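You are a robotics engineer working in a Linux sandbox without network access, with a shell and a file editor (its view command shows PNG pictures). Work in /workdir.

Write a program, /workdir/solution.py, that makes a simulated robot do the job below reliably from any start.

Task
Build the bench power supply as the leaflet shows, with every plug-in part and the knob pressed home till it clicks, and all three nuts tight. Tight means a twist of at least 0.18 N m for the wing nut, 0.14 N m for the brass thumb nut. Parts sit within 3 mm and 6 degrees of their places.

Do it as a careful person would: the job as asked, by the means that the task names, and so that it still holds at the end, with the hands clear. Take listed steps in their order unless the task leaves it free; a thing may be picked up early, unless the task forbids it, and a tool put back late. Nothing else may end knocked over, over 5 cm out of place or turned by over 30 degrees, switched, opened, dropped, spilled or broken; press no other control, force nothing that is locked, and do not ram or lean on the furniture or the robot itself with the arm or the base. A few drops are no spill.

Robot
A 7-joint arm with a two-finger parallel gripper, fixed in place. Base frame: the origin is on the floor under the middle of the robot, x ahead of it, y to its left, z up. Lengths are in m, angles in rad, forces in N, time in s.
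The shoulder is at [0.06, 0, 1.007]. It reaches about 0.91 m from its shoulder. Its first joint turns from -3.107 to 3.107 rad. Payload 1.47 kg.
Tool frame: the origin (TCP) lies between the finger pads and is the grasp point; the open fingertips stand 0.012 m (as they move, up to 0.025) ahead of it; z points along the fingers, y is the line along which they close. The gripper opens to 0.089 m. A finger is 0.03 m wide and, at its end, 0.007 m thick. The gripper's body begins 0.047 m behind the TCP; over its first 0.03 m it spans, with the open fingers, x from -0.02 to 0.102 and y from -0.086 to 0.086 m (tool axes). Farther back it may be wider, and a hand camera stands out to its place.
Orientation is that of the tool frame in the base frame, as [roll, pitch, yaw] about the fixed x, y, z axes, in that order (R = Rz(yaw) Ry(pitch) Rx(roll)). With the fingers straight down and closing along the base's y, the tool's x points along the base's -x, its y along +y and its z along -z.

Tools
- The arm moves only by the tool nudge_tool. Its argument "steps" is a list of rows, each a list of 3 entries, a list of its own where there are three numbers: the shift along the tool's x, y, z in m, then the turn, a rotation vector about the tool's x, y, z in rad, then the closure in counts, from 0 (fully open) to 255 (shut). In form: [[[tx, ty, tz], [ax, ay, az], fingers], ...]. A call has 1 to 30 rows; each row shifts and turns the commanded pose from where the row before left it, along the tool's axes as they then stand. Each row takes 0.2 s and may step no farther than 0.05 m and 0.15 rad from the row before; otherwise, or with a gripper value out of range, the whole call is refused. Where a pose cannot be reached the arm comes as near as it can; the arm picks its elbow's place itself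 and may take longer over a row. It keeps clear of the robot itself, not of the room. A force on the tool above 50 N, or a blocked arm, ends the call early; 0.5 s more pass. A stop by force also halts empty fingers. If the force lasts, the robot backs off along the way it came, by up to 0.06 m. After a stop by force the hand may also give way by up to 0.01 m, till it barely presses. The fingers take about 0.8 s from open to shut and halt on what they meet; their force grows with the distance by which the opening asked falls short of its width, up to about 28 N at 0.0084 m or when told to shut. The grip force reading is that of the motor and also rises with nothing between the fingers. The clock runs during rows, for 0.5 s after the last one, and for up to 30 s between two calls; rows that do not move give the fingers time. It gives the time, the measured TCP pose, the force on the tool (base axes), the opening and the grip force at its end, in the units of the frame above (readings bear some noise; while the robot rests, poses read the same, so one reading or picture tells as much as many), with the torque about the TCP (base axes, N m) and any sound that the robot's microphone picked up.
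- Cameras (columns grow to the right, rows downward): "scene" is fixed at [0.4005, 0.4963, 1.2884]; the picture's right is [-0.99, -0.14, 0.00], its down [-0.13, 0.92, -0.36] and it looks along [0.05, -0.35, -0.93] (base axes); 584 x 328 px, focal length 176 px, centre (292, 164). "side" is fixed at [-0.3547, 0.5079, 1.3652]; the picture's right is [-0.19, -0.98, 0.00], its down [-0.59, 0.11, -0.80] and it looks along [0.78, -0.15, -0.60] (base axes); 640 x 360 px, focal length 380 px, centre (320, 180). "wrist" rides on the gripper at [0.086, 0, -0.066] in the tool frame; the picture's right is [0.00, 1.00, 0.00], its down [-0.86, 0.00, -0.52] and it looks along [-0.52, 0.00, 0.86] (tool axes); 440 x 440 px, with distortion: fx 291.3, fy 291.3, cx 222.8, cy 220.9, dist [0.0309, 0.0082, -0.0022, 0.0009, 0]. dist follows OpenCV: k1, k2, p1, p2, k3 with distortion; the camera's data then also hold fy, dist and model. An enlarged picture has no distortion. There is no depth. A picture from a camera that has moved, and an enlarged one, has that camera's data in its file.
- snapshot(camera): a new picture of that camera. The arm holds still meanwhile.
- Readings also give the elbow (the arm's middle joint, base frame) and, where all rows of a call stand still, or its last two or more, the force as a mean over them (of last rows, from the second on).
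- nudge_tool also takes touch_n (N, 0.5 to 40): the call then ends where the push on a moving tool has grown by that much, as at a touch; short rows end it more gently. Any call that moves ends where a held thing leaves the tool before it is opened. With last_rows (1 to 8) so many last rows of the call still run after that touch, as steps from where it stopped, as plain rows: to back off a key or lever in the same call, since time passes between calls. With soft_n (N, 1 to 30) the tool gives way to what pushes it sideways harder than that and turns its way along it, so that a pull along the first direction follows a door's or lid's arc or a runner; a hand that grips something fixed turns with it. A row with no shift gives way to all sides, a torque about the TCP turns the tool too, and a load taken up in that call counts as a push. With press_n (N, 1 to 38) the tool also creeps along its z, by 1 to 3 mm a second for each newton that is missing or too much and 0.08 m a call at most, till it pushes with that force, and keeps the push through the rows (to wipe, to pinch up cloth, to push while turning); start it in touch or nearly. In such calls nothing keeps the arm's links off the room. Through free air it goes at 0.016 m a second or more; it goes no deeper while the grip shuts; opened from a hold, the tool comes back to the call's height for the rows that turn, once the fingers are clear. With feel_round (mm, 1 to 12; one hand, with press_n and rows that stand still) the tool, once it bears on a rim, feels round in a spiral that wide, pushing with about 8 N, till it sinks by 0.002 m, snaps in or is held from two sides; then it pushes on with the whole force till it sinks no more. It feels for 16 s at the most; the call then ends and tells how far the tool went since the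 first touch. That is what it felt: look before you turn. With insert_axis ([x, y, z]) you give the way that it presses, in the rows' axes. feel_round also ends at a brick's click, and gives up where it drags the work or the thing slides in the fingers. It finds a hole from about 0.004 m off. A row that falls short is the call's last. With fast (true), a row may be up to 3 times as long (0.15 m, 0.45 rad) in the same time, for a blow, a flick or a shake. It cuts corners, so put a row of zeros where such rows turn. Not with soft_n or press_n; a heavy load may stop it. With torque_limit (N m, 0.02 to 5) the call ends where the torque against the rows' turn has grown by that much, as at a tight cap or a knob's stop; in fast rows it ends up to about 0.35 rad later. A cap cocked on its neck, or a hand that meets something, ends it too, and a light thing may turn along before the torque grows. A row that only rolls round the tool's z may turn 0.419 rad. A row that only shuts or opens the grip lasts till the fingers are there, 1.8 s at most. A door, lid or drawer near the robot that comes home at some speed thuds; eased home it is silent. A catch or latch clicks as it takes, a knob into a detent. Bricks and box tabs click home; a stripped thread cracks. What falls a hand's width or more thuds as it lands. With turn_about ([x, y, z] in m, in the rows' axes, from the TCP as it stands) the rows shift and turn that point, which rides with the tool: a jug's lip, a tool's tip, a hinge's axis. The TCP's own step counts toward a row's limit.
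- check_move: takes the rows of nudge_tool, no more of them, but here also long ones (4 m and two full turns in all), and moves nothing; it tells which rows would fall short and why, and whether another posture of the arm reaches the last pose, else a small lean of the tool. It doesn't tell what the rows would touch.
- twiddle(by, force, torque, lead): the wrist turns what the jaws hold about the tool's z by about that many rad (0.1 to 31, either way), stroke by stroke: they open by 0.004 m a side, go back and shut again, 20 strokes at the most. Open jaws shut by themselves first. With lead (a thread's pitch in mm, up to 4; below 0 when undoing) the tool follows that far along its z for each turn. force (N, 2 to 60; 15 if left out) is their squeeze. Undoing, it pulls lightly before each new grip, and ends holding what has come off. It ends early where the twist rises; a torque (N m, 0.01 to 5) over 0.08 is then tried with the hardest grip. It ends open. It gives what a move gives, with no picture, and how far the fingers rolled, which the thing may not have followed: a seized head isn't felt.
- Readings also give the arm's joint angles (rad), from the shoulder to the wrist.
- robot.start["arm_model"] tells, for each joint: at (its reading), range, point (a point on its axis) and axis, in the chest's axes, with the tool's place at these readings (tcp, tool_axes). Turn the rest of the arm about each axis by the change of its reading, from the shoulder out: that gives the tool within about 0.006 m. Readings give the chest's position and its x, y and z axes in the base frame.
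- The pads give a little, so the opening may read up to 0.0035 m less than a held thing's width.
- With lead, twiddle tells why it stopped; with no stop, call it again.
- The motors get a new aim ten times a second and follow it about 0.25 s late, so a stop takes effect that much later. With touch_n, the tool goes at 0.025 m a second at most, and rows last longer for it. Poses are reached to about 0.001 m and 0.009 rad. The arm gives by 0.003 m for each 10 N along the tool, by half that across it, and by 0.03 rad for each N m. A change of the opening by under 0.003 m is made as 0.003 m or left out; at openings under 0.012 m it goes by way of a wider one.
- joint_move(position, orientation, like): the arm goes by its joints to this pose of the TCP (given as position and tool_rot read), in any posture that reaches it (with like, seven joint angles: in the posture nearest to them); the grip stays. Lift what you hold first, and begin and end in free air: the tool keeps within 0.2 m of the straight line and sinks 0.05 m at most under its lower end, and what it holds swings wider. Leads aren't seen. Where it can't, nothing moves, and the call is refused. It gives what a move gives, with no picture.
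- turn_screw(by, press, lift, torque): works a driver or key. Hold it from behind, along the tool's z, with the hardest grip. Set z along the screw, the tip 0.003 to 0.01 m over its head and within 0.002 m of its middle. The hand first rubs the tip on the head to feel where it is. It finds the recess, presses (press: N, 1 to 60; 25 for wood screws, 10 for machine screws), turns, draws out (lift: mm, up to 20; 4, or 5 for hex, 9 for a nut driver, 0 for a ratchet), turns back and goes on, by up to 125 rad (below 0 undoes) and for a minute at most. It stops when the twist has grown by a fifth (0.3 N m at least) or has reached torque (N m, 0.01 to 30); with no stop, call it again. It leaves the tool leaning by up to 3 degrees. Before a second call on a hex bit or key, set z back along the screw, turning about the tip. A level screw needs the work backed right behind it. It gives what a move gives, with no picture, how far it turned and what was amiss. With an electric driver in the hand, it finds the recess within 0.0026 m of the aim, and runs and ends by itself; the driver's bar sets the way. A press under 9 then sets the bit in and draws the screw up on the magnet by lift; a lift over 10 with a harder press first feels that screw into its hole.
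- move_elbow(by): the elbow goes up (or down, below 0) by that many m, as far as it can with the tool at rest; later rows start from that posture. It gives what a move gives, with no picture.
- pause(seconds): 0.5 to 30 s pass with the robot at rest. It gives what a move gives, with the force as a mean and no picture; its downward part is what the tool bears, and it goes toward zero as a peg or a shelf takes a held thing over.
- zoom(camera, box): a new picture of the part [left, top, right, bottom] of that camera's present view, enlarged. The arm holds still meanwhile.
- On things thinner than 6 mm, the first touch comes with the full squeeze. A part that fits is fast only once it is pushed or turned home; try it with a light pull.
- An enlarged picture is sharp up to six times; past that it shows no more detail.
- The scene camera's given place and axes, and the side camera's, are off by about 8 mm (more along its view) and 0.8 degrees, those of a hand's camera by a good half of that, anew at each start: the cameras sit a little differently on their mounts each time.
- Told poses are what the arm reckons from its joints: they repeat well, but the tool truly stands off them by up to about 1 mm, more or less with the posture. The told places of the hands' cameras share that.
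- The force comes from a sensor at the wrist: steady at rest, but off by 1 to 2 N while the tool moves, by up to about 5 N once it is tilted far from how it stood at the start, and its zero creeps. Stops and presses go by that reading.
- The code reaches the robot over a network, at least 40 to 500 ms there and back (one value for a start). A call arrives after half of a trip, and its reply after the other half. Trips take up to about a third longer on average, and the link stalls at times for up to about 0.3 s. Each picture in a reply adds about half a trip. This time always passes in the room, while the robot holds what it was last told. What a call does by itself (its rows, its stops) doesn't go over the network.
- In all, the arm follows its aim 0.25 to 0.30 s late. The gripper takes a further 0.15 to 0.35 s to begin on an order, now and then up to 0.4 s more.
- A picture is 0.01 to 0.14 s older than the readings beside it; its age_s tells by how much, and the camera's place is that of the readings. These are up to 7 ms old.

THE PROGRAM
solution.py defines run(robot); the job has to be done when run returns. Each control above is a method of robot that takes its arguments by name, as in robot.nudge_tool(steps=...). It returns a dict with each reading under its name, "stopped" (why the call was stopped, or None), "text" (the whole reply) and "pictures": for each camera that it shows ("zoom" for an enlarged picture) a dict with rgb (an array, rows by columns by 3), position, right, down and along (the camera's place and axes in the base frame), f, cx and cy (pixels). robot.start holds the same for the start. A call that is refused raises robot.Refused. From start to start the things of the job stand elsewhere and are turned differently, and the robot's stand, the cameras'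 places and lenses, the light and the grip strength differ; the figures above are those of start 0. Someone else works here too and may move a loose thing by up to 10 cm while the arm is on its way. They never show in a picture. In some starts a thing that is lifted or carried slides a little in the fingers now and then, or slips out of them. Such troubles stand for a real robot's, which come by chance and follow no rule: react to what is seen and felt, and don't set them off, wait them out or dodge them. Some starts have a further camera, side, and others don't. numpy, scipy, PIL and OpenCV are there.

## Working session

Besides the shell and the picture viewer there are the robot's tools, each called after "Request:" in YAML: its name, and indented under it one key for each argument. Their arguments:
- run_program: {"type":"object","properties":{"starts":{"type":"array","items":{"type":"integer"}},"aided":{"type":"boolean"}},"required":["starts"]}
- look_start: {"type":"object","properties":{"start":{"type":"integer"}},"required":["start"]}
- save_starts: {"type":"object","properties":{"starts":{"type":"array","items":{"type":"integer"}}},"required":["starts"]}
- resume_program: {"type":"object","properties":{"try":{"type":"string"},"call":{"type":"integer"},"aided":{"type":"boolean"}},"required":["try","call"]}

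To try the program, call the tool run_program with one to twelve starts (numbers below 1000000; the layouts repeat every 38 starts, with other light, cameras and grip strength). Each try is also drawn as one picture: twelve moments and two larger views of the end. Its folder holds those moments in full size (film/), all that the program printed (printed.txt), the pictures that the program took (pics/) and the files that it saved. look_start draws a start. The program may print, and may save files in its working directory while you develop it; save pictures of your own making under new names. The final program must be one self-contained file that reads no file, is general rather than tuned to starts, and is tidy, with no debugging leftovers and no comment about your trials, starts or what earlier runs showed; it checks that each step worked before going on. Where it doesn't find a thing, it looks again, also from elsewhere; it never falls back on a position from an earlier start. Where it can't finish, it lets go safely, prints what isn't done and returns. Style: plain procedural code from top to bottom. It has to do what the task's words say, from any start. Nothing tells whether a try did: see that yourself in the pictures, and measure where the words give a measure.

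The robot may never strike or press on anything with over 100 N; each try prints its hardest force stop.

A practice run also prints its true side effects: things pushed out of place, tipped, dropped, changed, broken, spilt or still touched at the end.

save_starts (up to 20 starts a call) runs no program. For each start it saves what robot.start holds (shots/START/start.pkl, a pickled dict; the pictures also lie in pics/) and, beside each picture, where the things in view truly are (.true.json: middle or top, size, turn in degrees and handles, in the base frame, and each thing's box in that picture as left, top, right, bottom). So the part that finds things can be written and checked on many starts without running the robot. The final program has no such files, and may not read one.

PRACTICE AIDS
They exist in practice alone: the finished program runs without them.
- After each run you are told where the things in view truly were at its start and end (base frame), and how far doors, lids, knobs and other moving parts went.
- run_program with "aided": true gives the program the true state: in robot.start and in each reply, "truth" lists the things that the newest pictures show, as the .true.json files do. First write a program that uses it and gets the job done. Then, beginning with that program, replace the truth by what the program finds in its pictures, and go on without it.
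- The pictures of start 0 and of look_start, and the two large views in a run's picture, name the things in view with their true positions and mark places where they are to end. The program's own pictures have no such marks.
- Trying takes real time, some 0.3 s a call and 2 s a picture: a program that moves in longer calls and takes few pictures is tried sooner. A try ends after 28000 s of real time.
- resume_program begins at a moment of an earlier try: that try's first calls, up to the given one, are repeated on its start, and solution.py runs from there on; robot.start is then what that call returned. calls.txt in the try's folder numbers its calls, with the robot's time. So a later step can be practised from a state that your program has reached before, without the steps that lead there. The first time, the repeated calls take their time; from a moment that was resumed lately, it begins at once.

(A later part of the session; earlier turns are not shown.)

```bash
cd /workdir; cat src/h_hand.py src/i_mount.py
```

```text
# ---------------------------------------------------------------- taking and putting down

def creep(job, pose, back, heights, touch=4.0):
    """Closes in on a pose by stages, from the side of back, until the tool touches something.
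    Gives how far short of the pose the tool stands, and whether it touched."""
    for height in heights:
        goal = shifted(pose, back * height)
        for _ in range(2):
            before = tool_pose(job)
            stride = np.clip(np.linalg.norm((goal - before)[:3, 3]) / 5, 1.0, 4.0)
            stopped = nudge(job, rows_through(job, [goal], stride), touch_n=touch)
            debug('  creep', height, np.round((tool_pose(job) - goal)[:3, 3], 2), np.round(np.degrees(rotation_vector(tool_pose(job)[:3, :3] @ goal[:3, :3].T)), 2), job['reply']['ft_force'], stopped and stopped[:25])
            if not stopped or height == heights[-1]:
                break
        if stopped:
            break
        mend_aim(job)
    return float((tool_pose(job) - pose)[:3, 3] @ back), bool(stopped)


def look_closely(job, move):
    """Finds the part anew on the way down to it."""
    part = move['part']
    middle, radius = middle_of(part), part['shape']['radius']
    job['gap'] = move['gaps'][0]
    above = shifted(move['tool'], 25 * move['normal'])
    part['failed'].append(move['tool'][:3, :3])
    go(job, raised(above, HOVER - 25), height_maps(job))
    views = [look(job, middle, radius + 40)]
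    travel(job, raised(above, 22))
    views.append(look(job, middle, radius + 12))
    found = find_part(job, part, views, middle[:2] - 35, middle[:2] + 35)
    debug_found('close', job, part, found, views)
    if not convincing(job, part, found, max(0.5, 0.59 - 0.03 * part['misses'])):
        part['misses'] += 1
        lose(part, middle)
        raise Setback(f'the {part["name"]} is not where it was seen')
    part['failed'].pop()
    note_pose(job, part, found['pose'])


def approach(job, part):
    """Brings the hand over the part, or over one in its way; gives the move."""
    move = choose_move(job, part)
    for _ in range(3):
        debug_move(move)
        look_closely(job, move)
        planned, move = move, choose_move(job, part)
        change = inverse(planned['tool']) @ move['tool']
        if move['part'] is planned['part'] and np.linalg.norm(change[:3, 3]) < 25 and np.trace(change[:3, :3]) > 2.8:
            debug_move(move)
            return move
    before = move['part']['pose']
    look_closely(job, move)
    drift = apply(move['part']['pose'] @ inverse(before), middle_of(move['part'])) - middle_of(move['part'])
    if np.linalg.norm(drift) > 2:
        raise Setback(f'the views of the {move["part"]["name"]} do not agree')
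    return move


def drag(job, move):
    """Draws a part away from what hems it in, with a light push on its top."""
    part = move['part']
    travel(job, raised(move['tool'], 10))
    short, touched = creep(job, move['tool'], UP, (5, -3), 2.5)
    if touched and short < 3:
        way = job['aim'][:3, :3].T @ (move['end'] - move['tool'])[:3, 3]
        nudge(job, [[(way / 10000).tolist(), [0, 0, 0], counts(0.0)]] * 10, press_n=3)
        part['pose'] = move['pose']
    debug('  dragged', short, touched)
    travel(job, raised(job['aim'], 20), stride=8.0)


def pose_in_hand(shape, before, tool, view, margin):
    """How a held shape sits between the pads, the share of its edges that agree, and whether it has
    slid. One picture tells little of its distance and pitch, so a slide has to be the better
    account of it by the margin."""
    middle = apply(before, shape['middle'])
    sight = unit(middle - LENS[:3, 3])

    def change(pose, start):
        moved_by = inverse(tool) @ pose @ inverse(start)
        return apply(moved_by, middle) - middle, rotation_vector(moved_by)

    def fitted(start, reaches, firmness):
        def between_pads(pose):
            shift, spin = change(pose, start)
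            return np.r_[firmness * shift @ sight, 0.5 * shift[1], spin * (100, 15 * firmness, 100)]

        pose = fit_edges(shape, tool @ start, [view], reaches, belief=between_pads)
        return pose, edge_share(shape, pose, [view])

    def oddness(shift, spin):
        return np.linalg.norm(shift * (0.01, 0.02, 0.005), axis=-1) + 0.15 * spin

    def worth(fit):
        shift, spin = change(fit[0], before)
        return fit[1] - oddness(shift, np.linalg.norm(spin))

    kept, share = max((fitted(before, (reach, 0.6, 0.5, 0.4), 40) for reach in (0.7, 1.5)), key=worth)
    if share < 0.96 - margin:
        slides = lattice(np.arange(-36, 37) * 0.35, np.arange(-2, 3) * 0.35, np.arange(-4, 5) * 2.5)
        slides = slides @ np.array([np.cross((0, 1, 0), sight), (0, 1, 0), sight])
        pitches = np.arange(-30, 31, 2.0)
        turned = [frame(middle, turn((0, 1, 0), pitch)) @ frame(-middle) @ before for pitch in pitches]
        scores = scan_edges(shape, tool @ turned, slides @ tool[:3, :3].T, view)
        scores = scores / max(scores.max(), 1e-6) - oddness(slides, np.radians(np.abs(pitches))[:, None])
        starts = [before]
        for _ in range(6):
            i, j = np.unravel_index(scores.argmax(), scores.shape)
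            starts.append(shifted(turned[i], slides[j]))
            scores[np.ix_(np.abs(pitches - pitches[i]) < 3, np.linalg.norm(slides - slides[j], axis=1) < 1.5)] = -9
        slid = max((fitted(start, (0.8, 0.6, 0.5, 0.4), 0.7) for start in starts), key=worth)
        if worth(slid) > worth((kept, share)) + margin:
            return inverse(tool) @ slid[0], slid[1], True
    return inverse(tool) @ kept, share, False


def check_hold(job, margin=0.08):
    """Measures how the held part sits between the pads, in case it has slid. Gives the view, or
    None if other things hide most of the part."""
    part, before = job['held'], job['in_hand']
    shape, pose = part['shape'], tool_pose(job) @ before
    middle = apply(pose, shape['middle'])
    view = look(job, middle, shape['radius'] + 14)
    in_the_open = len(outline(shape, pose, view, view['screens'])[0])
    view['screens'] += near(FURNITURE + solids_of(others(job)), (middle + view['camera'][:3, 3]) / 2, 60)
    if len(outline(shape, pose, view, view['screens'])[0]) <= 0.4 * in_the_open:
        debug('  hidden in hand')
        return None
    in_hand, edges, slid = pose_in_hand(job['likeness'], before, tool_pose(job), view, margin)
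    debug_found('SLID' if slid else 'held' if margin < 0.1 else 'ref', job, part, dict(pose=tool_pose(job) @ in_hand, edges=edges, colour=0, flat=True), [view], tool_pose(job) @ before, tool_pose(job))
    if edges < 0.45:
        raise Setback(f'the {part["name"]} does not sit in the fingers as it should')
    job.update(in_hand=in_hand, slid=job['slid'] or slid)
    return view


def grip(job, move):
    """Goes down round the part and shuts the fingers; notes how the part looks between them."""
    part, normal, width = move['part'], move['normal'], move['width']
    tool, pose = move['tool'], part['pose']
    low_wing = part['name'] == 'wing nut' and abs(pose[2, 2]) < 0.7
    top = (apply(pose, part['shape']['corners']) @ normal).max()
    depth = top - (apply(tool, finger_points(width, move['gaps'][0])) @ normal).min()
    job['gap'] = move['gaps'][0]
    travel(job, shifted(tool, normal * (depth + 12)))
    short, touched = creep(job, tool, normal, (depth + 4, 3, -6 if low_wing else 0), 3.0)
    if short > 3:
        raise Setback(f'a finger met something {short:.0f} mm short of the grasp')
    if touched and not low_wing:
        travel(job, shifted(job['aim'], normal))
    gap = set_gap(job, width - part['shape']['squeeze'])
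    debug('  grip', width, gap, job['reply']['grip_force'], job['reply']['ft_force'], 'short', round(short, 2), touched)
    if not max(width - 4.5, width / 2) < gap < width + 2.5:
        raise Setback(f'the fingers closed to {gap:.0f} mm instead of {width:.0f} mm')
    job.update(held=part, move=move, likeness=part['shape'], slid=False, in_hand=inverse(tool_pose(job)) @ pose)
    job['in_hand'][1, 3] = (inverse(tool) @ pose)[1, 3]
    view = check_hold(job, 0.22)
    if view:
        job['likeness'] = as_seen(part['shape'], tool_pose(job) @ job['in_hand'], view)


def take(job, move):
    """Grips the part and lifts it clear. If that fails it is left where it is, to be sought anew."""
    part = move['part']
    middle = middle_of(part)
    try:
        grip(job, move)
        if creep(job, shifted(job['aim'], move['normal'] * 14), -move['normal'], (0,), 20.0)[0] > 5:
            raise Setback(f'the {part["name"]} does not come away')
    except Setback:
        part['failed'].append(move['tool'][:3, :3])
        lose(part, middle)
        job['held'] = None
        set_gap(job, max(move['gaps'][0], job['reply']['finger_gap'] * 1000 + 3))
        raise


def end_of(job, move):
    """The tool's pose that brings the held part, as it now sits, to the goal of the move, and
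    how far above that pose the hand has to stop."""
    end, maps = move['pose'] @ inverse(job['in_hand']), height_maps(job)
    for drop in move['drop'] + np.arange(5.0):
        if np.isfinite(crowding(maps, raised(end, drop + 0.7), move['width'], SLACKS[-1])):
            if posture(job, end, 0.0) is not None:
                return end, drop
    raise Setback(f'the {move["part"]["name"]} has slid too far in the fingers')


def release(job, gap):
    """Opens the fingers and lifts them clear of the part."""
    part = job['held']
    part['pose'], job['held'] = tool_pose(job) @ job['in_hand'], None
    set_gap(job, gap)
    top = apply(part['pose'], part['shape']['corners'])[:, 2].max()
    rise = top + 8 - apply(tool_pose(job), finger_points(gap, gap))[:, 2].min()
    travel(job, raised(job['aim'], max(rise, 8)), stride=8.0)


def lay_down(job, move, end):
    """Lowers the held part till it stands on the plate, and lets go of it."""
    part = move['part']
    short, touched = creep(job, end, UP, (5, -6 if job['slid'] else -3))
    debug('  down', round(short, 2), touched)
    if short > (8 if job['slid'] else 4):
        job['felt'].append(rod(60, (0, 45), 'any', at=apply(end @ job['in_hand'], part['shape']['middle'])[:2]))
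        raise Setback(f'the {part["name"]} met something {short:.0f} mm above the plate')
    release(job, move['gaps'][1])
    note_pose(job, part, part['pose'])


def set_down(job, move):
    """Stands or lays the held part on the plate."""
    go(job, raised(move['end'], 18), height_maps(job))
    check_hold(job)
    lay_down(job, move, raised(*end_of(job, move)))


def put_aside(job):
    """Lays the held part on a free spot the way it was taken up, to take it anew."""
    part, move, maps = job['held'], job['move'], height_maps(job)
    goals = holder_goals(part, maps) if in_holder(part['pose']) else []
    goals += resting_goals(job, part, maps, [part['pose'][:3, :3]], 'shift', 0.3)
    ends = np.array([raised(goal['pose'], goal['drop']) for goal in goals]).reshape(-1, 4, 4) @ inverse(job['in_hand'])
    risks = (np.minimum(crowding(maps, ends, move['width'], SLACKS[0]), 1) + [goal['risk'] for goal in goals]
             - 0.01 * np.sum(ends[:, :3, :3] * tool_pose(job)[:3, :3], (1, 2)))
    for i in np.argsort(risks):
        if reachable(job, ends[i], {}):
            aside = dict(move, **goals[i], end=ends[i], gaps=[move['width'] + 2 * SLACKS[0]] * 2)
            if aside['purpose'] == 'hold':
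                return put_in_holder(job, aside)
            go(job, raised(ends[i], 18), maps)
            return lay_down(job, aside, ends[i])
    raise Setback('there is no free spot to put it on')


# ---------------------------------------------------------------- fitting the parts

# For each nut: the width gripped, the opening that clears it, the twist that it needs and the
# twist that it is given (N m), and the angle of the steps that draw it up.
NUTS = {'wing nut': (3.0, 42.0, 0.18, 0.29, 0.1), 'thumb nut': (19.8, 25.5, 0.14, 0.21, 0.3)}


def follow_plate(job, shape, pose):
    """How a fixed shape is seen to lie from here, against where it is thought to be. The plate
    creeps under pushes, so the bench frame takes up half of what is seen."""
    view, middle, screens = look(job), tool_pose(job)[:3, 3], solids_of(others(job))
    if job['held']:
        screens += moved(job['held']['shape']['solids'], tool_pose(job) @ job['in_hand'])

    def belief(other):
        error = other @ inverse(pose)
        return np.r_[(apply(error, middle) - middle) * 0.5, rotation_vector(error) * (1000, 1000, 100)]

    shifts = lattice(*[np.arange(-12, 13) * 0.5] * 2, [0])
    scores = scan_edges(shape, [pose], shifts, view, screens)[0]
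    starts = (pose, shifted(pose, shifts[scores.argmax()]))
    fits = [fit_edges(shape, start, [view], (1.5, 1.0, 0.8, 0.7), screens, belief) for start in starts]
    confirmed, length, found = max(((*edge_support(shape, fit, [view], screens), fit) for fit in fits),
                                   key=lambda rated: rated[0])
    error = found @ inverse(pose)
    debug('  local', np.round(apply(error, middle) - middle, 2), np.round(np.degrees(rotation_vector(error)), 2), round(confirmed), round(length))
    debug_shot('local', view, shape, found, screens)
    if confirmed < max(40, 0.45 * length):
        return frame()
    half = frame(middle, turn(UP, np.degrees(rotation_vector(error)[2]) / 2)) @ frame(-middle)
    half = shifted(half, (apply(error, middle) - middle) * (0.5, 0.5, 0))
    move_frame(job, half)
    return inverse(half) @ error


def press(job, force, rows=6, **options):
    """Pushes down and eases off again. Under load the arm skids outward; it is aimed against that."""
    inward = unit((shoulder(job) - tool_pose(job)[:3, 3]) * [1, 1, 0])
    way = (job['aim'][:3, :3].T @ unit(0.2 * inward * (force > 12) - UP)).tolist()
    nudge(job, still(job, rows), press_n=force, insert_axis=way, **options)
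    debug_rep(job, 'press %s %s' % (force, options))
    nudge(job, still(job, 5), press_n=2, insert_axis=way)
    debug_rep(job, 'ease')


def lower_in(job, move, entry, slack):
    """Lowers the held part to within slack of the goal of the move; it meets its stud, socket or
    holder at entry above that goal. Where it stands on the rim it is felt in, or aimed anew."""
    part, holding = move['part'], move['purpose'] == 'hold'
    first = entry - (0 if holding else part['shape']['corners'][:, 2].min())
    for attempt in range(3):
        go(job, raised(move['pose'] @ inverse(job['in_hand']), first + 12), height_maps(job))
        check_hold(job)
        end, drop = end_of(job, move)
        end = follow_plate(job, *((job['holders'], frame()) if holding else (job['sockets'], job['board']))) @ end
        travel(job, raised(end, first + 8))
        short, _ = creep(job, end, UP, (first + 4, max(entry + 2, drop + 3), drop or -2.5))
        depth = max(slack, drop + min(slack, 2.5))
        if depth < short < entry + 0.5:
            short, _ = creep(job, end, UP, (drop or -2.5,), 8.0)
        if depth < short < entry + 3.5:
            press(job, 9, feel_round=2.0 + attempt)
        *aside, short = (tool_pose(job) - end)[:3, 3]
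        debug('  in', attempt, round(short, 2), 'drop', drop, np.round(aside, 2))
        if short <= depth and np.linalg.norm(aside) < 5:
            return
        creep(job, raised(job['aim'], max(first + 4 - short, 3)), -UP, (0,), 12.0)
        if job['slid'] and attempt:
            break
    raise Setback(f'the {part["name"]} does not go into its place')


def put_in_holder(job, move):
    lower_in(job, move, 6.0, 1.8)
    release(job, move['gaps'][1])
    move['part']['pose'][2, 3] = move['pose'][2, 3]


def mount(job, move):
    """Brings the held part onto its stud or into its socket; a plug is pressed home at once."""
    part, clicks = move['part'], job['clicks']
    if part['fixing'] == 'screw':
        lower_in(job, dict(move, pose=raised(move['pose'], -2.5)), 2.5, 1.7)
    else:
        lower_in(job, move, part['entry'], part['shape']['slack'] if part['fixing'] == 'plug' else 2.5)
    for options in (dict(soft_n=3), dict(feel_round=2.0)):
        if part['fixing'] == 'plug' and move['drop'] == 0 and job['clicks'] == clicks:
            press(job, 23, **options)
    release(job, move['gaps'][1])
    part.update(placed=True, done=part['fixing'] == 'plug' and job['clicks'] > clicks)
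    part['pose'] = seated_pose(job, part, part['pose'], part['fixing'] == 'screw')


def seated_pose(job, part, pose, keep_height=False):
    """The part's pose on its seat that is nearest to this pose."""
    seat = job['board'] @ part['seat']
    if keep_height:
        seat[2, 3] = pose[2, 3]
    if part['shape']['spins'] and part['shape']['symmetry']:
        return seat @ frame(axes=turn(UP, np.degrees(np.arctan2(pose[1, 0], pose[0, 0]))))
    return max(spun(part['shape'], seat), key=lambda like: like[:3, 0] @ pose[:3, 0])


def stand_over(job, part, height, gap, yaws):
    """Brings the fingers, pointing down and this far apart, over the part's axis, turned to it by
    one of the yaws; gives the tool's pose with their tips at the height on the part."""
    maps, job['gap'] = height_maps(job, part), gap
    tools = np.array([part['pose'] @ frame(UP * (height + tip_depth(gap)), turn(UP, yaw) @ DOWN) for yaw in yaws])
    risks = np.minimum(crowding(maps, tools, gap, 1.0), 1) - 0.02 * tools[:, :3, 0] @ tool_pose(job)[:3, 0]
    for tool in tools[np.argsort(risks)]:
        if posture(job, tool) is not None:
            go(job, raised(tool, part['shape']['corners'][:, 2].max() - height + 10), height_maps(job))
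            return follow_plate(job, job['sockets'], job['board']) @ tool
    raise Setback(f'the {part["name"]} is out of reach')


def push_home(job, part):
    """Presses a plug that stands in its socket with the shut fingertips, till it clicks."""
    clicks = job['clicks']
    tool = stand_over(job, part, part['shape']['corners'][:, 2].max(), 0.0, (0, 90, 180, 270))
    if not creep(job, tool, UP, (6, -3))[1]:
        raise Setback(f'the {part["name"]} is not felt in its socket')
    for force in (26, 36):
        if job['clicks'] == clicks:
            press(job, force)
    high = (tool_pose(job) - tool)[2, 3]
    debug('  pushed', round(high, 2), job['clicks'] - clicks)
    travel(job, raised(tool, 15), stride=8.0)
    if job['clicks'] == clicks and not -1.2 < high < 0.7:
        part.update(pose=raised(part['pose'], high), placed=False)
        raise Setback(f'the {part["name"]} did not click; it stands {high:.1f} mm high')


def roll(job, angle, lift=0.0, **options):
    count = int(abs(angle) / 0.4) + 1
    row = [[0, 0, -lift / count / 1000], [0, 0, angle / count], counts(job['gap'])]
    return nudge(job, [row] * count, **options)


def grip_nut(job, part):
    """Shuts the fingers on the nut; gives the twist that was read with nothing in them."""
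    width, idle = NUTS[part['name']][0], job['reply']['wrist_torque'][2]
    gap = set_gap(job, 0.0)
    if not max(width - 4.5, 1) < gap < width + 3:
        raise Setback(f'the fingers closed to {gap:.0f} mm on the {part["name"]}')
    return idle


def tighten(job, part):
    """Runs a nut down its stud, a turn to a stroke, and then draws it up by small steps. The fingers
    follow the wings down; a thumb nut is always taken from just above the panel."""
    width, clear, needed, wanted, step = NUTS[part['name']]
    winged, rise = part['shape']['symmetry'] > 0, (part['pose'] - job['board'] @ part['seat'])[2, 3]
    tool = stand_over(job, part, 10 if winged else 3.5 - rise, clear, range(0, 360, 180 if winged else 30))
    tool = raised(tool, tip_depth(width) - tip_depth(clear))
    if creep(job, tool, UP, (4, 0), 3.0)[0] > 3:
        raise Setback(f'a finger met something at the {part["name"]}')
    idle, twists, turned = [grip_nut(job, part)], [0.0] * 3, 0.0
    in_hand = inverse(tool_pose(job)) @ part['pose']
    while sorted(twists)[-2] < wanted and turned < 75 and len(twists) < 30:
        room = job['reply']["joints allow a turn about the tool's z of"][0] - 0.25
        if room < 0.4:
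            set_gap(job, clear)
            mend_aim(job)
            roll(job, -2 * np.pi, 0.0 if winged else (tool - job['aim'])[2, 3])
            idle.append(grip_nut(job, part))
        elif max(twists[-4:]) > 0.05:
            roll(job, step)
            twists.append(job['reply']['wrist_torque'][2] - np.mean(idle))
        else:
            turned += room
            if roll(job, room, press_n=2, torque_limit=0.11):
                twists.append(0.11)
        debug_rep(job, 'turn %.1f' % turned)
        part['pose'] = seated_pose(job, part, tool_pose(job) @ in_hand, True)
    set_gap(job, clear)
    travel(job, raised(tool_pose(job), 25), stride=8.0)
    reached = sorted(twists)[-2]
    debug('  twists', np.array(twists), np.array(idle), round(reached, 3))
    if reached < needed + 0.04:
        raise Setback(f'the {part["name"]} took a twist of only {reached:.2f} N m')
    part['pose'] = seated_pose(job, part, part['pose'])


def seen_on_seat(job, part, views):
    """What merit() makes of the part on its stud or in its socket, if the views show it there."""
    shape, screens = part['shape'], moved(SOCKETS, job['board']) + solids_of(others(job, part))
    if not views:
        return None
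    seats = spun(shape, job['board'] @ part['seat'])[:12 if shape['spins'] and shape['symmetry'] else 1]
    seats = seats if part['pose'] is None else [seated_pose(job, part, part['pose'])]
    rises = lattice([0], [0], np.arange(-1.5, part['entry'], 0.4))
    scores = sum(scan_edges(shape, seats, rises, view, near(screens, seats[0][:3, 3], 60)) for view in views)
    i, j = np.unravel_index((scores * (1 - 0.01 * rises[:, 2])).argmax(), scores.shape)
    start = shifted(seats[i], rises[j])

    def guided(pose):
        return np.r_[(pose - start)[:3, 3] * (2, 2, 0.5), level(pose) / 30]

    pose = fit_edges(shape, start, views, (1.2, 0.8, 0.6), screens, guided)
    expect_others(job, part, views)
    found = merit(shape, pose, views, screens)
    debug_found('seat', job, part, found, views, start)
    debug('  rise', round(pose[2, 3] - seats[0][2, 3], 2))
    return found if found['edges'] > (0.5 if found['colour'] > -0.3 else 0.63) else None


def confirm(job, part):
    """Checks by eye that the part lies on its seat, from more sides if there is doubt."""
    seat = job['board'] @ part['seat']
    middle, radius = apply(seat, part['shape']['middle']), part['shape']['radius']
    views = []
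    for bearing in (None, 90, -90):
        if bearing is None:
            travel(job, raised(job['aim'], 25))
        else:
            go_to_see(job, middle, 150 + radius, bearing, 35, height_maps(job))
        views.append(look(job, middle, radius + 12))
        found = seen_on_seat(job, part, views)
        if found and abs(found['pose'][2, 3] - seat[2, 3]) < 2:
            return
    if not found:
        raise Setback(f'the {part["name"]} is not seen on its seat')
    part.update(pose=found['pose'], placed=part['fixing'] == 'screw')
    raise Setback(f'the {part["name"]} stands {part["pose"][2, 3] - seat[2, 3]:.0f} mm above its seat')
```

```bash
cd /workdir; cat src/j_job.py src/z_main.py src/z_dev.py src/y_debug.py; cat build.sh
```

```text
# ---------------------------------------------------------------- the job

PATIENCE = 8


def review(job, views):
    """Finds the loose parts in the views anew, as any of them may have been moved."""
    for part in job['parts']:
        shown = [] if part['pose'] is None or part['placed'] else seeing(views, middle_of(part))
        if len(shown) > 1:
            expect_others(job, part, shown)
            found = rate(job, part, part['pose'], shown, False)
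            if not convincing(job, part, found, 0.55):
                found = find_part(job, part, views, middle_of(part)[:2] - 120, middle_of(part)[:2] + 120)
                debug_found('review', job, part, found, views)
                if convincing(job, part, found, 0.55):
                    note_pose(job, part, found['pose'])
    job['felt'] = []


def search(job, part):
    """Looks for a part round the place where it was last, then all over the desk from more sides."""
    last, seat = part['last'], part['seat'][:3, 3]
    bearings = np.roll([(-90, 90), (0, 180), (-135, 45), (-45, 135)], -part['searches'], 0)
    part.update(searches=part['searches'] + 1, sought=True)
    nearby = [np.clip(last * (1, 1, 0), (-330, 40, 0), (380, 170, 0))]
    for number, (zones, sides) in enumerate(zip([nearby, ZONES, ZONES, ZONES], bearings)):
        views = [view for middle in zones for view in survey_views(job, middle, sides)]
        on_seat = np.linalg.norm((last - seat)[:2]) < 30 and seen_on_seat(job, part, seeing(views, seat))
        finds = [find_part(job, part, views, *bounds) for bounds in ((last[:2] - 50, last[:2] + 50), DESK)]
        for f in finds: debug_found('search', job, part, f, views)
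        finds = [found for found in finds if convincing(job, part, found, 0.58 - 0.045 * number)]
        found = max(finds, key=lambda found: found['total'], default=None)
        if on_seat and (not found or on_seat['total'] > 0.8 * found['total']):
            part.update(pose=on_seat['pose'], placed=True)
        elif found:
            note_pose(job, part, found['pose'])
        if part['pose'] is not None:
            return review(job, views)
    raise Setback(f'the {part["name"]} is nowhere to be seen')


def rise_clear(job):
    """Lifts the hand straight up, gently at first, till nothing is near it."""
    job['aim'] = tool_pose(job)
    lift = 15 - headroom(height_maps(job)[9.0], job['aim'], hand_points(job))
    if lift > 0 and creep(job, raised(job['aim'], min(lift, 90)), -UP, (0,), 12.0)[1]:
        raise Setback('the hand is held back')


def let_go(job):
    """After a setback: puts down what is held and gets the open hand clear."""
    part = job['held']
    if part:
        try:
            rise_clear(job)
            put_aside(job)
        except Setback as setback:
            debug('SETBACK in let_go', setback)
            if job['held']:
                job['held'] = None
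                lose(part, apply(tool_pose(job) @ job['in_hand'], part['shape']['middle']))
    gap = job['reply']['finger_gap'] * 1000
    if job['gap'] < max(gap - 1, 1):
        set_gap(job, gap + 6)
    rise_clear(job)


def next_step(job, part):
    """Does the next thing that the part needs. Any part that is lost is sought first."""
    lost = [p for p in job['parts'] if p['pose'] is None and (p is part or not p['sought'])]
    if lost:
        search(job, lost[0])
    elif not part['placed']:
        move = approach(job, part)
        if move['purpose'] == 'drag':
            return drag(job, move)
        take(job, move)
        {'mount': mount, 'hold': put_in_holder}.get(move['purpose'], set_down)(job, move)
    else:
        try:
            for step in {'plug': [push_home], 'screw': [tighten, confirm], 'slide': [confirm]}[part['fixing']]:
                step(job, part)
        except Setback:
            if part['placed']:
                lose(part, middle_of(part))
            raise
        part['done'] = True


def fit(job, part):
    """Takes a part through all its steps, and starts anew from what is seen after each setback."""
    setbacks, upset, job['floor'] = 0, False, floor_of(job)
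    for _ in range(30):
        try:
            if upset:
                let_go(job)
            next_step(job, part)
            upset = False
        except Setback as setback:
            debug('SETBACK', part['name'], setback); debug_save(job, 'setback')
            print(f'{part["name"]}: {setback}')
            setbacks, upset = setbacks + 1, True
        if part['done']:
            debug_save(job, part['name'])
            return
        if setbacks == PATIENCE:
            break
    raise Setback(f'the {part["name"]} could not be fitted')


def finish(job):
    """Lets go, lifts the hand well clear and tells what is not done."""
    try:
        let_go(job)
        travel(job, raised(job['aim'], 60))
    except Setback as setback:
        print(f'While drawing back: {setback}')
    missing = [part['name'] for part in job['parts'] if not part['done']]
    print('Not done: ' + ', '.join(missing) if missing else 'The power supply is built.')


def run(robot):
    robot = Counted(robot)
    job = debug_load(robot, STATE) if STATE else new_job(robot)
    try:
        if not STATE:
            find_bench(job)
            calibrate(job)
            survey(job)
            debug_save(job, 'survey')
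        for part in job['parts']:
            if not part['done']:
                fit(job, part)
    except Setback as setback:
        print(f'Stopped: {setback}')
    finish(job)
    debug_save(job, 'end')


def run(robot):
    import traceback
    robot = Counted(robot)
    job = debug_load(robot, STATE) if STATE else new_job(robot)
    try:
        if not STATE:
            find_bench(job)
            calibrate(job)
            survey(job)
            debug_save(job, 'survey')
        skipped = 0
        for number, part in enumerate(job['parts']):
            if not part['done'] and number in WANTED and skipped < 2 and time.time() - T0 < LIMIT:
                try:
                    fit(job, part)
                except Setback as setback:
                    print(f'Skipped: {setback}')
                    skipped += 1
                    let_go(job)
    except Setback as setback:
        print(f'Stopped: {setback}')
    except Exception:
        debug('CRASH', traceback.format_exc()); print('CRASH')
    finish(job)
    debug_save(job, 'end')
PATIENCE, LIMIT, WANTED = 5, 6000, range(20)


import pickle, time, zlib, base64
LOGF, SHOTS, CALLS = [], [], [0]
np.set_printoptions(suppress=True, precision=2, linewidth=200)
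def debug(*a):
    if not LOGF: LOGF.append(open('log.txt', 'w'))
    print('%4d' % CALLS[0], *a, file=LOGF[0], flush=True)
def slim(v):
    return {k: x for k, x in v.items() if k in ('rgb', 'f', 'told', 'camera', 'centre', 'screens', 'range')}
class Counted:
    def __init__(self, robot): self.r = robot; self.start = robot.start; self.Refused = robot.Refused
    def __getattr__(self, name):
        def call(**k):
            CALLS[0] += 1
            r = getattr(self.r, name)(**k)
            with open('calls_full.txt', 'a') as f: print(CALLS[0], name, {a: (b if a != 'steps' else len(b)) for a, b in k.items()}, '\n   ', ' | '.join(r['text'].split('\n')), file=f)
            return r
        return call
def debug_lean(t):
    return '%d%s' % (degrees_between(t[:3, 2], -UP), 'h' if t[2, 0] > 0.05 else 'l' if t[2, 0] < -0.05 else '')
def debug_move(m):
    debug(' move', m['part']['name'], m['purpose'], '%.2f' % m['risk'], debug_lean(m['tool']), debug_lean(m['end']), 'w', m['width'], 'drop', m['drop'], m['gaps'], 'tcp in part', apply(inverse(m['part']['pose']), m['tool'][:3, 3]), 'to', m['pose'][:3, 3])
def debug_rep(job, tag):
    r = job['reply']; t = tool_pose(job)
    debug('  ', tag, (t @ job['in_hand'] if job['held'] else t)[:3, 3], 'aim', (job['aim'] - t)[:3, 3], r['ft_force'], r['wrist_torque'], r['finger_gap'], [l[:60] for l in r['text'].split('\n')[10:] if not l.startswith(('chest', 'joint', 'elbow'))])
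def debug_shot(tag, view, shape, pose, screens=(), whole=True):
    size = 220
    c, d = project(view, apply(pose, shape['middle'])); h = shape['radius'] * 1.3 * view['f'] / d
    if whole: c, h = np.array([220, 220]), 220
    k = size / 2 / h; M = np.array([[k, 0, size / 2 - k * c[0]], [0, k, size / 2 - k * c[1]]])
    im = cv2.warpAffine(np.ascontiguousarray(view['rgb'][..., ::-1]), M, (size, size), flags=cv2.INTER_CUBIC)
    pts = outline(shape, pose, view, [*screens, *view['screens']])[1]
    for p in project(view, apply(pose, pts))[0] * k + M[:, 2]:
        cv2.circle(im, tuple(np.round(p).astype(int).tolist()), 0, (255, 0, 255) if shape.get('colour') not in ('purple', 'red', 'rubber') else (0, 255, 0), -1)
    t = '%d %s' % (CALLS[0], tag); cv2.putText(im, t, (2, 11), 0, 0.4, (0, 0, 0), 2); cv2.putText(im, t, (2, 11), 0, 0.4, (0, 255, 255), 1)
    SHOTS.append(1); cv2.imwrite('s%03d_%s.jpg' % (len(SHOTS), tag.split()[0].split('*')[0]), im, [1, 92])
def debug_found(tag, job, part, found, views, before=None, axes=None):
    if found is None: return debug(' ', tag, part['name'], 'NONE')
    pose = found['pose']; before = part['pose'] if before is None else before; m = apply(pose, part['shape']['middle'])
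    A = np.eye(3) if axes is None else axes[:3, :3]
    change = '' if before is None else ((m - apply(before, part['shape']['middle'])) @ A, np.degrees(rotation_vector(pose[:3, :3] @ before[:3, :3].T)) @ A)
    debug(' ', tag, part['name'], 'c%.2f e%.2f' % (found['colour'], found['edges']), '' if found['flat'] else 'LEAN', m, 'up', pose[2, :3], *change)
    vs = sorted(seeing(views, m), key=lambda v: -v['f'] / v['range'] if tag != 'survey' else np.abs(project(v, m)[0] - 220).max())
    if vs: debug_shot('%s %.2f %.2f' % (tag, found['colour'], found['edges']), vs[0], part['shape'], pose, whole=False)
    if tag not in ('survey', 'review') and (found['edges'] < 0.7 or KEEP): pickle.dump(dict(views=[slim(v) for v in views], state=debug_state(job), index=[p is part for p in job['parts']].index(True), found=found, before=before, tool=tool_pose(job)), open('v%04d_%s.pkl' % (CALLS[0], tag.split('*')[0]), 'wb'))
def debug_state(job):
    s = {k: v for k, v in job.items() if k not in ('robot', 'move', 'parts', 'held', 'sockets', 'holders', 'ground', 'skyline', 'floor', 'lens', 'reply', 'likeness')}
    s['likeness_edges'] = job['likeness']['edges'] if job['held'] else None
    s['lens'] = dict({k: v for k, v in job['lens'].items() if k in ('f', 'cx', 'cy')}, rgb=np.zeros((440, 1), 'u1'))
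    s['reply'] = {k: v for k, v in job['reply'].items() if k != 'pictures'}
    s['parts'] = [{k: p[k] for k in p if k not in ('shape', 'seat', 'entry', 'fixing')} for p in job['parts']]
    s['held'] = next((i for i, p in enumerate(job['parts']) if p is job['held']), None)
    s['move'] = job.get('move') and dict(job['move'], part=None)
    return s
T0 = time.time()
def debug_save(job, tag=''):
    debug('CHECKPOINT', tag, 'clock %.0f cpu %.0f real %.0f mem %d' % (job['reply']['clock'], time.process_time(), time.time() - T0, __import__('resource').getrusage(0).ru_maxrss // 1024)); pickle.dump(debug_state(job), open('c%04d.pkl' % CALLS[0], 'wb'))
def debug_load(robot, s):
    if isinstance(s, str): s = pickle.loads(zlib.decompress(base64.b64decode(s)))
    ground = draw_heights(np.full(MAP_SIZE, DESK_TOP, 'f4'), GROUND + FURNITURE)
    job = dict(s, robot=robot, parts=make_parts(), sockets=make_shape(SOCKETS, 2.5, 3000), holders=make_shape(HOLDERS, 2.0, 1500), ground=ground, skyline=widen(ground, 45))
    for p, q in zip(job['parts'], s['parts']): p.update(q)
    job['held'] = None if s['held'] is None else job['parts'][s['held']]; job['floor'] = floor_of(job); job.setdefault('tool', told_pose(job['reply'])); job.setdefault('felt', []); job.setdefault('clicks', 0)
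    if job.get('move'): job['move']['part'] = job['held']
    if job['held']: job['likeness'] = dict(job['held']['shape'], edges=s['likeness_edges']) if 'likeness_edges' in s else job['held']['shape']
    return job
STATE = None
KEEP = False
#!/bin/bash
# build.sh MAIN [CHECKPOINT.pkl] : concatenates the sources, with src/MAIN.py as the last piece
cd /workdir; cat src/[a-x]_*.py src/y_debug.py > solution.py
if [ -n "$2" ]; then python -c "
import zlib,base64,sys,re
print('STATE =',repr(base64.b64encode(zlib.compress(open('$2','rb').read())).decode())); print('CALLS[0] =',int('$2'[-8:-4]))" >> solution.py; fi
cat src/$1.py >> solution.py
```

```bash
cd /workdir; cat src/b_models.py
```

```text
# ---------------------------------------------------------------- the kit and the bench
# A part's frame has its origin in the middle of the face it sits on, and its axes as mounted.

def pins(x, y, places):
    return [box(x, y, (-6, 0), 'steel', at=place) for place in places]


def hole(diameter, z, at=(0, 0), colour='hole'):
    return rod(diameter, (z - 0.05, z + 0.05), colour, at=at, sides=16)


def relay(colour):
    return [box(21, 28, (0, 5), 'black', 0.8), box(21, 28, (5, 34), colour, 1.0),
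            box(12.4, 4, (34, 34.8), 'black', at=(0, 9)),
            *pins(5, 1.6, [(-5, 7), (5, 7)]), *pins(1.6, 5.6, [(0, -7)])]


def fuse(colour):
    return [box(29, 9, (0, 19), colour, 0.7), box(29, 10.2, (19, 22), colour, 0.5),
            *pins(8, 1.6, [(-8.5, 0), (8.5, 0)])]


def wing(side):
    ring = [(5, 2.3), (8.9, 2.3), (16, 10.3), (16, 16.7), (10, 16.7), (5, 8.2)]
    return prism([(side * x, -1.5, z) for x, z in ring], [(side * x, 1.5, z) for x, z in ring],
                 'steel')


def kind(solids, colour, symmetry, grips, **more):
    """symmetry: like turns about z (0 if round). grips: closing axis, width, z from and to,
    half breadth of the face that the pads meet, and its x and y if it is off the middle."""
    return dict(dict(solids=solids, colour=colour, symmetry=symmetry, grips=grips, holders=[],
                     spins=symmetry == 0, reversible=False, tilts=[], squeeze=OPEN, slack=4.0), **more)


RELAY_GRIPS = [('y', 28, 0, 34, 10.5), ('x', 21, 0, 34, 14), ('z', 40.4, 14.2, 14.2, 2)]
FUSE_GRIPS = [('y', 10.2, 0, 22, 14.5), ('x', 29, 0, 22, 4.5), ('z', 28, 8, 8, 1)]
KINDS = {
    'rubber pad': kind([rod(54, (0, 2.6), 'rubber', 0.4, sides=32), hole(7, 2.6), hole(7, 0)],
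                       'rubber', 0, [('x', 54, 0, 2.6, 0)], reversible=True, squeeze=4.0),
    'transformer': kind([rod(50.2, (0, 4), 'copper', top=58.2, sides=32),
                         rod(58.2, (4, 24), 'copper', sides=32),
                         rod(58.2, (24, 28), 'copper', top=50.2, sides=32),
                         rod(28, (-0.05, 28.05), 'core')],
                        'copper', 0, [('x', 58.2, 4, 24, 0), ('z', 28, 14, 14, 25)],
                        reversible=True),
    'clamp disc': kind([rod(48, (0, 2), 'black', sides=32), rod(47.4, (2, 6), 'steel', 0.3, sides=32),
                        hole(7, 6), hole(7, 0)], 'steel', 0, [('x', 48, 0, 6, 0)]),
    'wing nut': kind([rod(13.6, (0, 8.5), 'steel', 0.5), hole(6.5, 0), hole(6.5, 8.5),
                      wing(-1), wing(1)],
                     'steel', 2, [('y', 3, 13, 16.7, 13), ('x', 31.6, 10.3, 16.7, 0, 0, -1.5),
                                  ('z', 16.7, 8.3, 8.3, 2)], spins=True),
    'capacitor': kind([rod(22.8, (0, 1.1), 'blue', top=25), rod(25, (1.1, 2), 'blue'),
                       rod(25.04, (2, 6.1), 'steel'), rod(25, (6.1, 30.8), 'blue'),
                       rod(25.04, (30.8, 35), 'yellow'), rod(25, (35, 41), 'blue'),
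                       rod(25, (41, 42), 'blue', top=23), rod(19.7, (42, 42.3), 'steel')],
                      'blue', 0, [('x', 25, 2, 41, 0), ('z', 42.3, 21, 21, 9)]),
    'rectifier': kind([box(28, 28, (0, 11), 'black', 0.8), box(28, 28, (11, 14), 'steel'),
                       *[box(1.6, 28, (14, 30), 'steel', at=(x, 0))
                         for x in np.linspace(-13.2, 13.2, 6)],
                       *pins(6, 1.6, [(-8, -8), (8, -8), (-8, 8), (8, 8)])],
                      'steel', 2, [('x', 28, 0, 30, 14), ('y', 28, 0, 30, 14), ('z', 36, 12, 12, 7)]),
    'terminal block': kind([box(13, 31, (0, 23), 'green', 0.7),
                            *pins(2, 2, [(0, -10), (0, 0), (0, 10)]),
                            *[rod(5.6, (23, 23.3), 'steel', at=(0, y), sides=12) for y in (-10, 0, 10)]],
                           'green', 2, [('x', 13, 0, 23, 15.5), ('y', 31, 0, 23, 6.5), ('z', 29.3, 8.6, 8.6, 1)],
                           holders=[(345, 30)]),
    'regulator card': kind([box(12, 60, (0, 10), 'black', 0.3),
                            box(1.6, 58, (10, 52.2), 'card', at=(-4, 0)),
                            box(9.2, 26, (18.3, 50.8), 'black', 0.3, at=(1.4, 13.9)),
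                            *[box(7.3, 9, (39.3, 49.1), 'blue', 0.7, at=(0.45, y)) for y in (-8.1, -20.1)],
                            box(7.3, 9, (20.3, 30), 'yellow', 0.7, at=(0.45, -15)),
                            *pins(1.6, 17, [(0, 14)]), *pins(1.6, 27, [(0, -13)])],
                           'card', 1, [('x', 10.8, 22, 50.8, 8, 0.6, 7), ('y', 60, 0, 10, 5)],
                           holders=[(345, 130)]),
    'orange relay': kind(relay('orange'), 'orange', 1, RELAY_GRIPS, slack=6.8),
    'white relay': kind(relay('white'), 'white', 1, RELAY_GRIPS, slack=6.8),
    'purple relay': kind(relay('purple'), 'purple', 1, RELAY_GRIPS, slack=6.8),
    'red fuse': kind(fuse('red'), 'red', 2, FUSE_GRIPS, slack=6.8, holders=[(-200, 90), (-200, 145)]),
    'yellow fuse': kind(fuse('yellow'), 'yellow', 2, FUSE_GRIPS, slack=6.8, holders=[(-200, 90), (-200, 145)]),
    'spacer': kind([rod(14, (0, 35), 'white', 0.7), hole(5.8, 0), hole(5.8, 35)], 'white', 0,
                   [('x', 14, 0, 35, 0), ('z', 35, 17.5, 17.5, 5)], reversible=True),
    'meter panel': kind([box(180, 40, (0, 6), 'black'), box(52, 28, (6, 13), 'white', 0.5, at=(-22, 0)),
                         box(44, 20, (13, 13.05), 'red', at=(-22, 0)),
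                         rod(11.6, (6, 8), 'steel', at=(34, 0), sides=12),
                         rod(6, (8, 17.3), 'steel', 0.7, at=(34, 0), sides=16),
                         hole(6.3, 6, (-75, 0)), hole(6.3, 6, (75, 0))],
                        'red', 1, [('y', 40, 0, 6, 20)], mark=(-22, 0, 13)),
    'knob': kind([rod(22.1, (0, 10.5), 'red'), rod(22.1, (10.5, 14.5), 'red'),
                  rod(22.1, (14.5, 17), 'red', top=19), hole(6.5, 0)],
                 'red', 0, [('x', 22.1, 0, 15, 0), ('z', 17, 8.5, 8.5, 8)]),
    'thumb nut': kind([rod(12.7, (0, 3), 'brass'), rod(19.5, (3, 11.6), 'brass'),
                       rod(19.5, (11.6, 13), 'brass', top=18.2), hole(5.6, 0), hole(5.6, 13)],
                      'brass', 0, [('x', 19.8, 3, 12, 0), ('z', 13, 6.5, 6.5, 5)], tilts=[(0, 0.78, 0.62)]),
}

# The leaflet's steps in their order: the part, its seat, how it is fixed, and how far above its
# seat it meets its stud or socket.
LEAFLET = [
    ('rubber pad', (-97, 209, 12), 'slide', 45), ('transformer', (-97, 209, 14.6), 'slide', 42.4),
    ('clamp disc', (-97, 209, 42.6), 'slide', 14.4), ('wing nut', (-97, 209, 48.6), 'screw', 8.4),
    ('capacitor', (20, 216, 12), 'plug', 12.2), ('capacitor', (64, 216, 12), 'plug', 12.2),
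    ('rectifier', (-30, 216, 20), 'plug', 8),
    ('terminal block', (116, 132, 20), 'plug', 8), ('regulator card', (114, 206, 20), 'plug', 8),
    ('orange relay', (-12, 158, 20), 'plug', 8), ('white relay', (26, 158, 20), 'plug', 8),
    ('purple relay', (64, 158, 20), 'plug', 8),
    ('yellow fuse', (-62, 144, 20), 'plug', 8), ('red fuse', (-108, 144, 20), 'plug', 8),
    ('spacer', (-75, 100, 12), 'slide', 47), ('spacer', (75, 100, 12), 'slide', 47),
    ('meter panel', (0, 100, 47), 'slide', 12),
    ('thumb nut', (-75, 100, 53), 'screw', 6), ('thumb nut', (75, 100, 53), 'screw', 6),
    ('knob', (34, 100, 55), 'plug', 9.3),
]

BOARD_MIDDLE = np.array([0.0, 162.3, 12.0])
SOCKETS = [
    *[box(26.8, 33.8, (12, 28), 'black', at=(x, 158)) for x in (-12, 26, 64)],
    *[box(34.8, 14.8, (12, 28), 'black', at=(x, 144)) for x in (-108, -62)],
    box(33.8, 33.8, (12, 28), 'ivory', at=(-30, 216)),
    box(17.9, 65.9, (12, 28), 'ivory', at=(114, 206)),
    box(18.8, 36.8, (12, 28), 'card', at=(116, 132)),
    *[rod(31.2, (12, 24.2), 'mirror', at=(x, 216)) for x in (20, 64)],
    *[hole(28.7, 24.2, (x, 216), 'mirror') for x in (20, 64)],
    *[rod(4.9, (12, 59), 'mirror', 1.0, at=(x, 100), sides=12) for x in (-75, 75)],
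    rod(5.9, (12, 57), 'mirror', 1.0, at=(-97, 209), sides=12),
]
BOARD = [box(268, 170, (0, 10), 'steel', at=BOARD_MIDDLE[:2]),
         box(262, 164, (10, 12), 'board', at=BOARD_MIDDLE[:2])]
HOLDERS = [
    *[box(27, 34, (0, 8), 'black', at=(x, 215)) for x in (200, 260, 320)],
    *[box(35, 15, (0, 8), 'black', at=(-200, y)) for y in (90, 145)],
    box(19, 37, (0, 8), 'black', at=(345, 30)), box(34, 34, (0, 8), 'black', at=(-265, 210)),
    box(18, 66, (0, 8), 'black', at=(345, 130)),
]
RESTS = [
    *[box(20, 8, (0, 6), 'wood', at=(x, y)) for x in (-124, 124) for y in (73, 251.5)],
    *[box(8, 20, (0, 6), 'wood', at=(x, y)) for x in (-139, 139) for y in (86, 238.5)],
    *[rod(5.5, (0, 10), 'wood', at=(x, 69), sides=8) for x in (187, 241)],
    *[rod(30, (0, 10), 'wood', at=(-340, y)) for y in (30, 210)],
    *[rod(5.5, (10, 18), 'wood', at=(-340, y), sides=8) for y in (30, 210)],
    *[box(24, 46, (0, 10), 'wood', at=(x, 0)) for x in (-50, 50)],
]
DESK_TOP = -11.0
GROUND = [box(1310, 600, (-30, DESK_TOP - 0.1), 'wood', at=(211, 218)),
          box(872, 590, (-20, DESK_TOP), 'mat', at=(-2, 217)),
          box(792, 305, (DESK_TOP, -0.1), 'wood', at=(0, 108.5)),
          box(786, 299, (-1, 0), 'plate', at=(0, 108.5))]
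FURNITURE = [
    prism([(-214, 277, -11), (214, 277, -11), (214, 430, -11), (-214, 430, -11)],
          [(-214, 423, 255), (214, 423, 255), (214, 430, 255), (-214, 430, 255)], 'any'),
    box(296, 230, (-11, 80), 'any', at=(378, 392)), box(210, 220, (-11, 82), 'any', at=(-333, 400)),
    box(190, 215, (-11, 28), 'any', at=(600, 100)), box(300, 300, (-11, 36), 'any', at=(572, -237)),
    box(240, 260, (-11, 150), 'any', at=(600, -240)), box(1400, 40, (-11, 900), 'any', at=(100, 530)),
]


def make_shape(solids, spacing, samples=450):
    """Solids with samples of their edges and of their coloured faces."""
    corners = np.vstack([np.vstack([s['low'], s['high']]) for s in solids])
    middle = (corners.min(0) + corners.max(0)) / 2
    area = np.linalg.norm(face_samples(solids, 5)[1], axis=1).sum()
    points, areas, colours = face_samples(solids, np.sqrt(area / samples))
    shown = np.isin(colours, MATERIALS) & ~inside(solids, points + 4.2 * unit(areas))
    edges = edge_samples(solids, spacing)
    hull = np.vstack([edges[::len(edges) // 90 + 1, :3], corners[::len(corners) // 70 + 1]])
    return dict(solids=solids, edges=edges, corners=corners, middle=middle,
                radius=np.linalg.norm(corners - middle, axis=1).max(),
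                hull=hull, body=hull[hull[:, 2] > -0.1],
                faces=(points[shown].astype('f4'), areas[shown].astype('f4'),
                       np.array([MATERIALS.index(c) for c in colours[shown]])))


def make_parts():
    """One record for each part of the leaflet; its pose is None until it has been found."""
    shapes = {name: {**info, **make_shape(info['solids'], 2.5 if name == 'meter panel' else 1.2)}
              for name, info in KINDS.items()}
    return [dict(name=name, shape=shapes[name], seat=frame(seat), fixing=fixing, entry=entry,
                 pose=None, last=np.zeros(3), failed=[], misses=0, searches=0, sought=False,
                 placed=False, done=False)
            for name, seat, fixing, entry in LEAFLET]


def middle_of(part):
    return apply(part['pose'], part['shape']['middle'])


def lose(part, place):
    """Notes that the part is no longer known to be anywhere, and where it was last."""
    part.update(pose=None, last=place, placed=False, sought=False)


def solids_of(parts):
    return [s for p in parts if p['pose'] is not None for s in moved(p['shape']['solids'], p['pose'])]


def others(job, part=None):
    return [p for p in job['parts'] if p is not part and p is not job['held']]


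def fixtures(job):
    return HOLDERS + RESTS + moved(BOARD + SOCKETS, job['board'])


# ---------------------------------------------------------------- the hand

LENS = frame((86.45, 0, -66.25), np.array([[0, 1, 0], [-0.8563, 0, -0.5165], [-0.5165, 0, 0.8563]]).T)


def tip_depth(gap):
    """How far the fingertips stand ahead of the TCP."""
    return 25.0 - 0.0108 * (gap / 2 - 9.8) ** 2


def finger_solids(gap):
    tip, solids = tip_depth(gap), []
    for side in (-1, 1):
        solids += [box(32, 8, (tip - 40, tip + 0.5), 'any', at=(0, side * (gap / 2 + 3.5))),
                   box(19, 8, (tip - 45, tip - 7), 'any', at=(0, side * (gap / 2 + 10.5))),
                   box(30, 45, (-80, tip - 39), 'any', at=(0, side * (gap / 2 + 24)))]
    return solids


def lattice(xs, ys, zs):
    return np.stack(np.meshgrid(xs, ys, zs), -1).reshape(-1, 3).astype(float)


def finger_points(width, gap):
    """Points round the fingers as they close from this gap on a thing of this width."""
    tip = max(tip_depth(width), tip_depth(gap))
    pad = np.linspace(width / 2 + 0.7, gap / 2 + 7, 5)
    back = gap / 2 + np.array([10.5, 13.5])
    one = np.vstack([
        lattice(np.linspace(-13.5, 13.5, 10), pad, [tip]),
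        lattice([-15.5, 15.5], pad, tip - np.array([2, 5, 8, 12, 16, 21, 27, 33, 39])),
        lattice([-7, -2, 2, 7], back, [tip - 8]),
        lattice([-8.5, 8.5], back, tip - np.array([11, 17, 24, 32])),
        *[lattice([-14, 0, 14], [gap / 2 + y], [tip - z])
          for y, z in ((10, 39), (17, 41), (23, 47), (30, 51), (37, 53), (44, 55))]])
    return np.vstack([one, one * [1, -1, 1]])


BODY_POINTS = np.vstack([
    lattice(np.linspace(-23, 23, 5), np.linspace(-48, 48, 9), [-47]),
    *[lattice([-x, x], np.linspace(-48, 48, 9), [z]) for x, z in ((27, -62), (30, -80), (36, -115))],
    lattice([-54, -42], [-18, -6, 6, 18], [-79, -100, -121]),
    *[lattice([x], [-12, 0, 12], [z])
      for x, z in ((74, -76), (84, -67), (94, -61), (101, -72), (108, -83), (60, -92), (48, -102))],
    *[lattice([50 * np.cos(a)], [50 * np.sin(a)], [-150, -190]) for a in np.arange(12) * np.pi / 6]])
SIGHT_POINTS = LENS[:3, 3] + np.linspace(0.1, 0.85, 16)[:, None] * ((0, 0, 14) - LENS[:3, 3])


# ---------------------------------------------------------------- room to move

MAP_CORNER = np.array([-620.0, -300.0])
MAP_SIZE = (860, 1340)
MARGINS = (0.7, 1.5, 3.0, 5.0)


def draw_heights(heights, solids):
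    for s in solids:
        corners = np.vstack([s['low'], s['high']])[:, :2] - MAP_CORNER
        x0, y0 = np.maximum(np.floor(corners.min(0)).astype(int), 0)
        x1, y1 = np.minimum(np.ceil(corners.max(0)).astype(int) + 1, MAP_SIZE[::-1])
        if x1 <= x0 or y1 <= y0:
            continue
        x, y = np.meshgrid(np.arange(x0, x1) + MAP_CORNER[0], np.arange(y0, y1) + MAP_CORNER[1])
        top, bottom = np.full(x.shape, 1e4), np.full(x.shape, -1e4)
        for (nx, ny, nz), offset in zip(s['normals'], s['offsets']):
            level = (offset + 0.3 * np.hypot(nx, ny) - nx * x - ny * y) / (nz if abs(nz) > 1e-6 else 1e-6)
            top, bottom = (np.minimum(top, level), bottom) if nz >= -1e-6 else (top, np.maximum(bottom, level))
        patch = heights[y0:y1, x0:x1]
        patch[:] = np.where(top >= bottom, np.maximum(patch, top), patch)
    return heights


def widen(heights, margin):
    reach = int(np.ceil(margin))
    x, y = np.meshgrid(*[np.arange(-reach, reach + 1)] * 2)
    return cv2.dilate(heights, (np.hypot(x, y) <= margin + 0.35).astype('u1'))


def height_maps(job, part=None):
    """The height of all things but this part and the held one, widened by each of the margins."""
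    heights = draw_heights(job['ground'].copy(), fixtures(job) + solids_of(others(job, part)) + job['felt'])
    return {margin: widen(heights, margin) for margin in (*MARGINS, 9.0)}


def cell(x, y):
    left, front = (MAP_CORNER - 0.5).tolist()
    return (np.clip(y - front, 0, MAP_SIZE[0] - 1).astype('i4') * MAP_SIZE[1]
            + np.clip(x - left, 0, MAP_SIZE[1] - 1).astype('i4'))


def height_at(heights, points):
    return heights.take(cell(points[..., 0], points[..., 1]))


def headroom(heights, poses, points):
    """How far the points could sink, at each of the poses, before they touch."""
    x, y, z = (np.asarray(poses, 'f4')[..., i, :] @ np.vstack([points.T, np.ones(len(points))]).astype('f4')
               for i in range(3))
    return (z - heights.take(cell(x, y))).min(-1)
```

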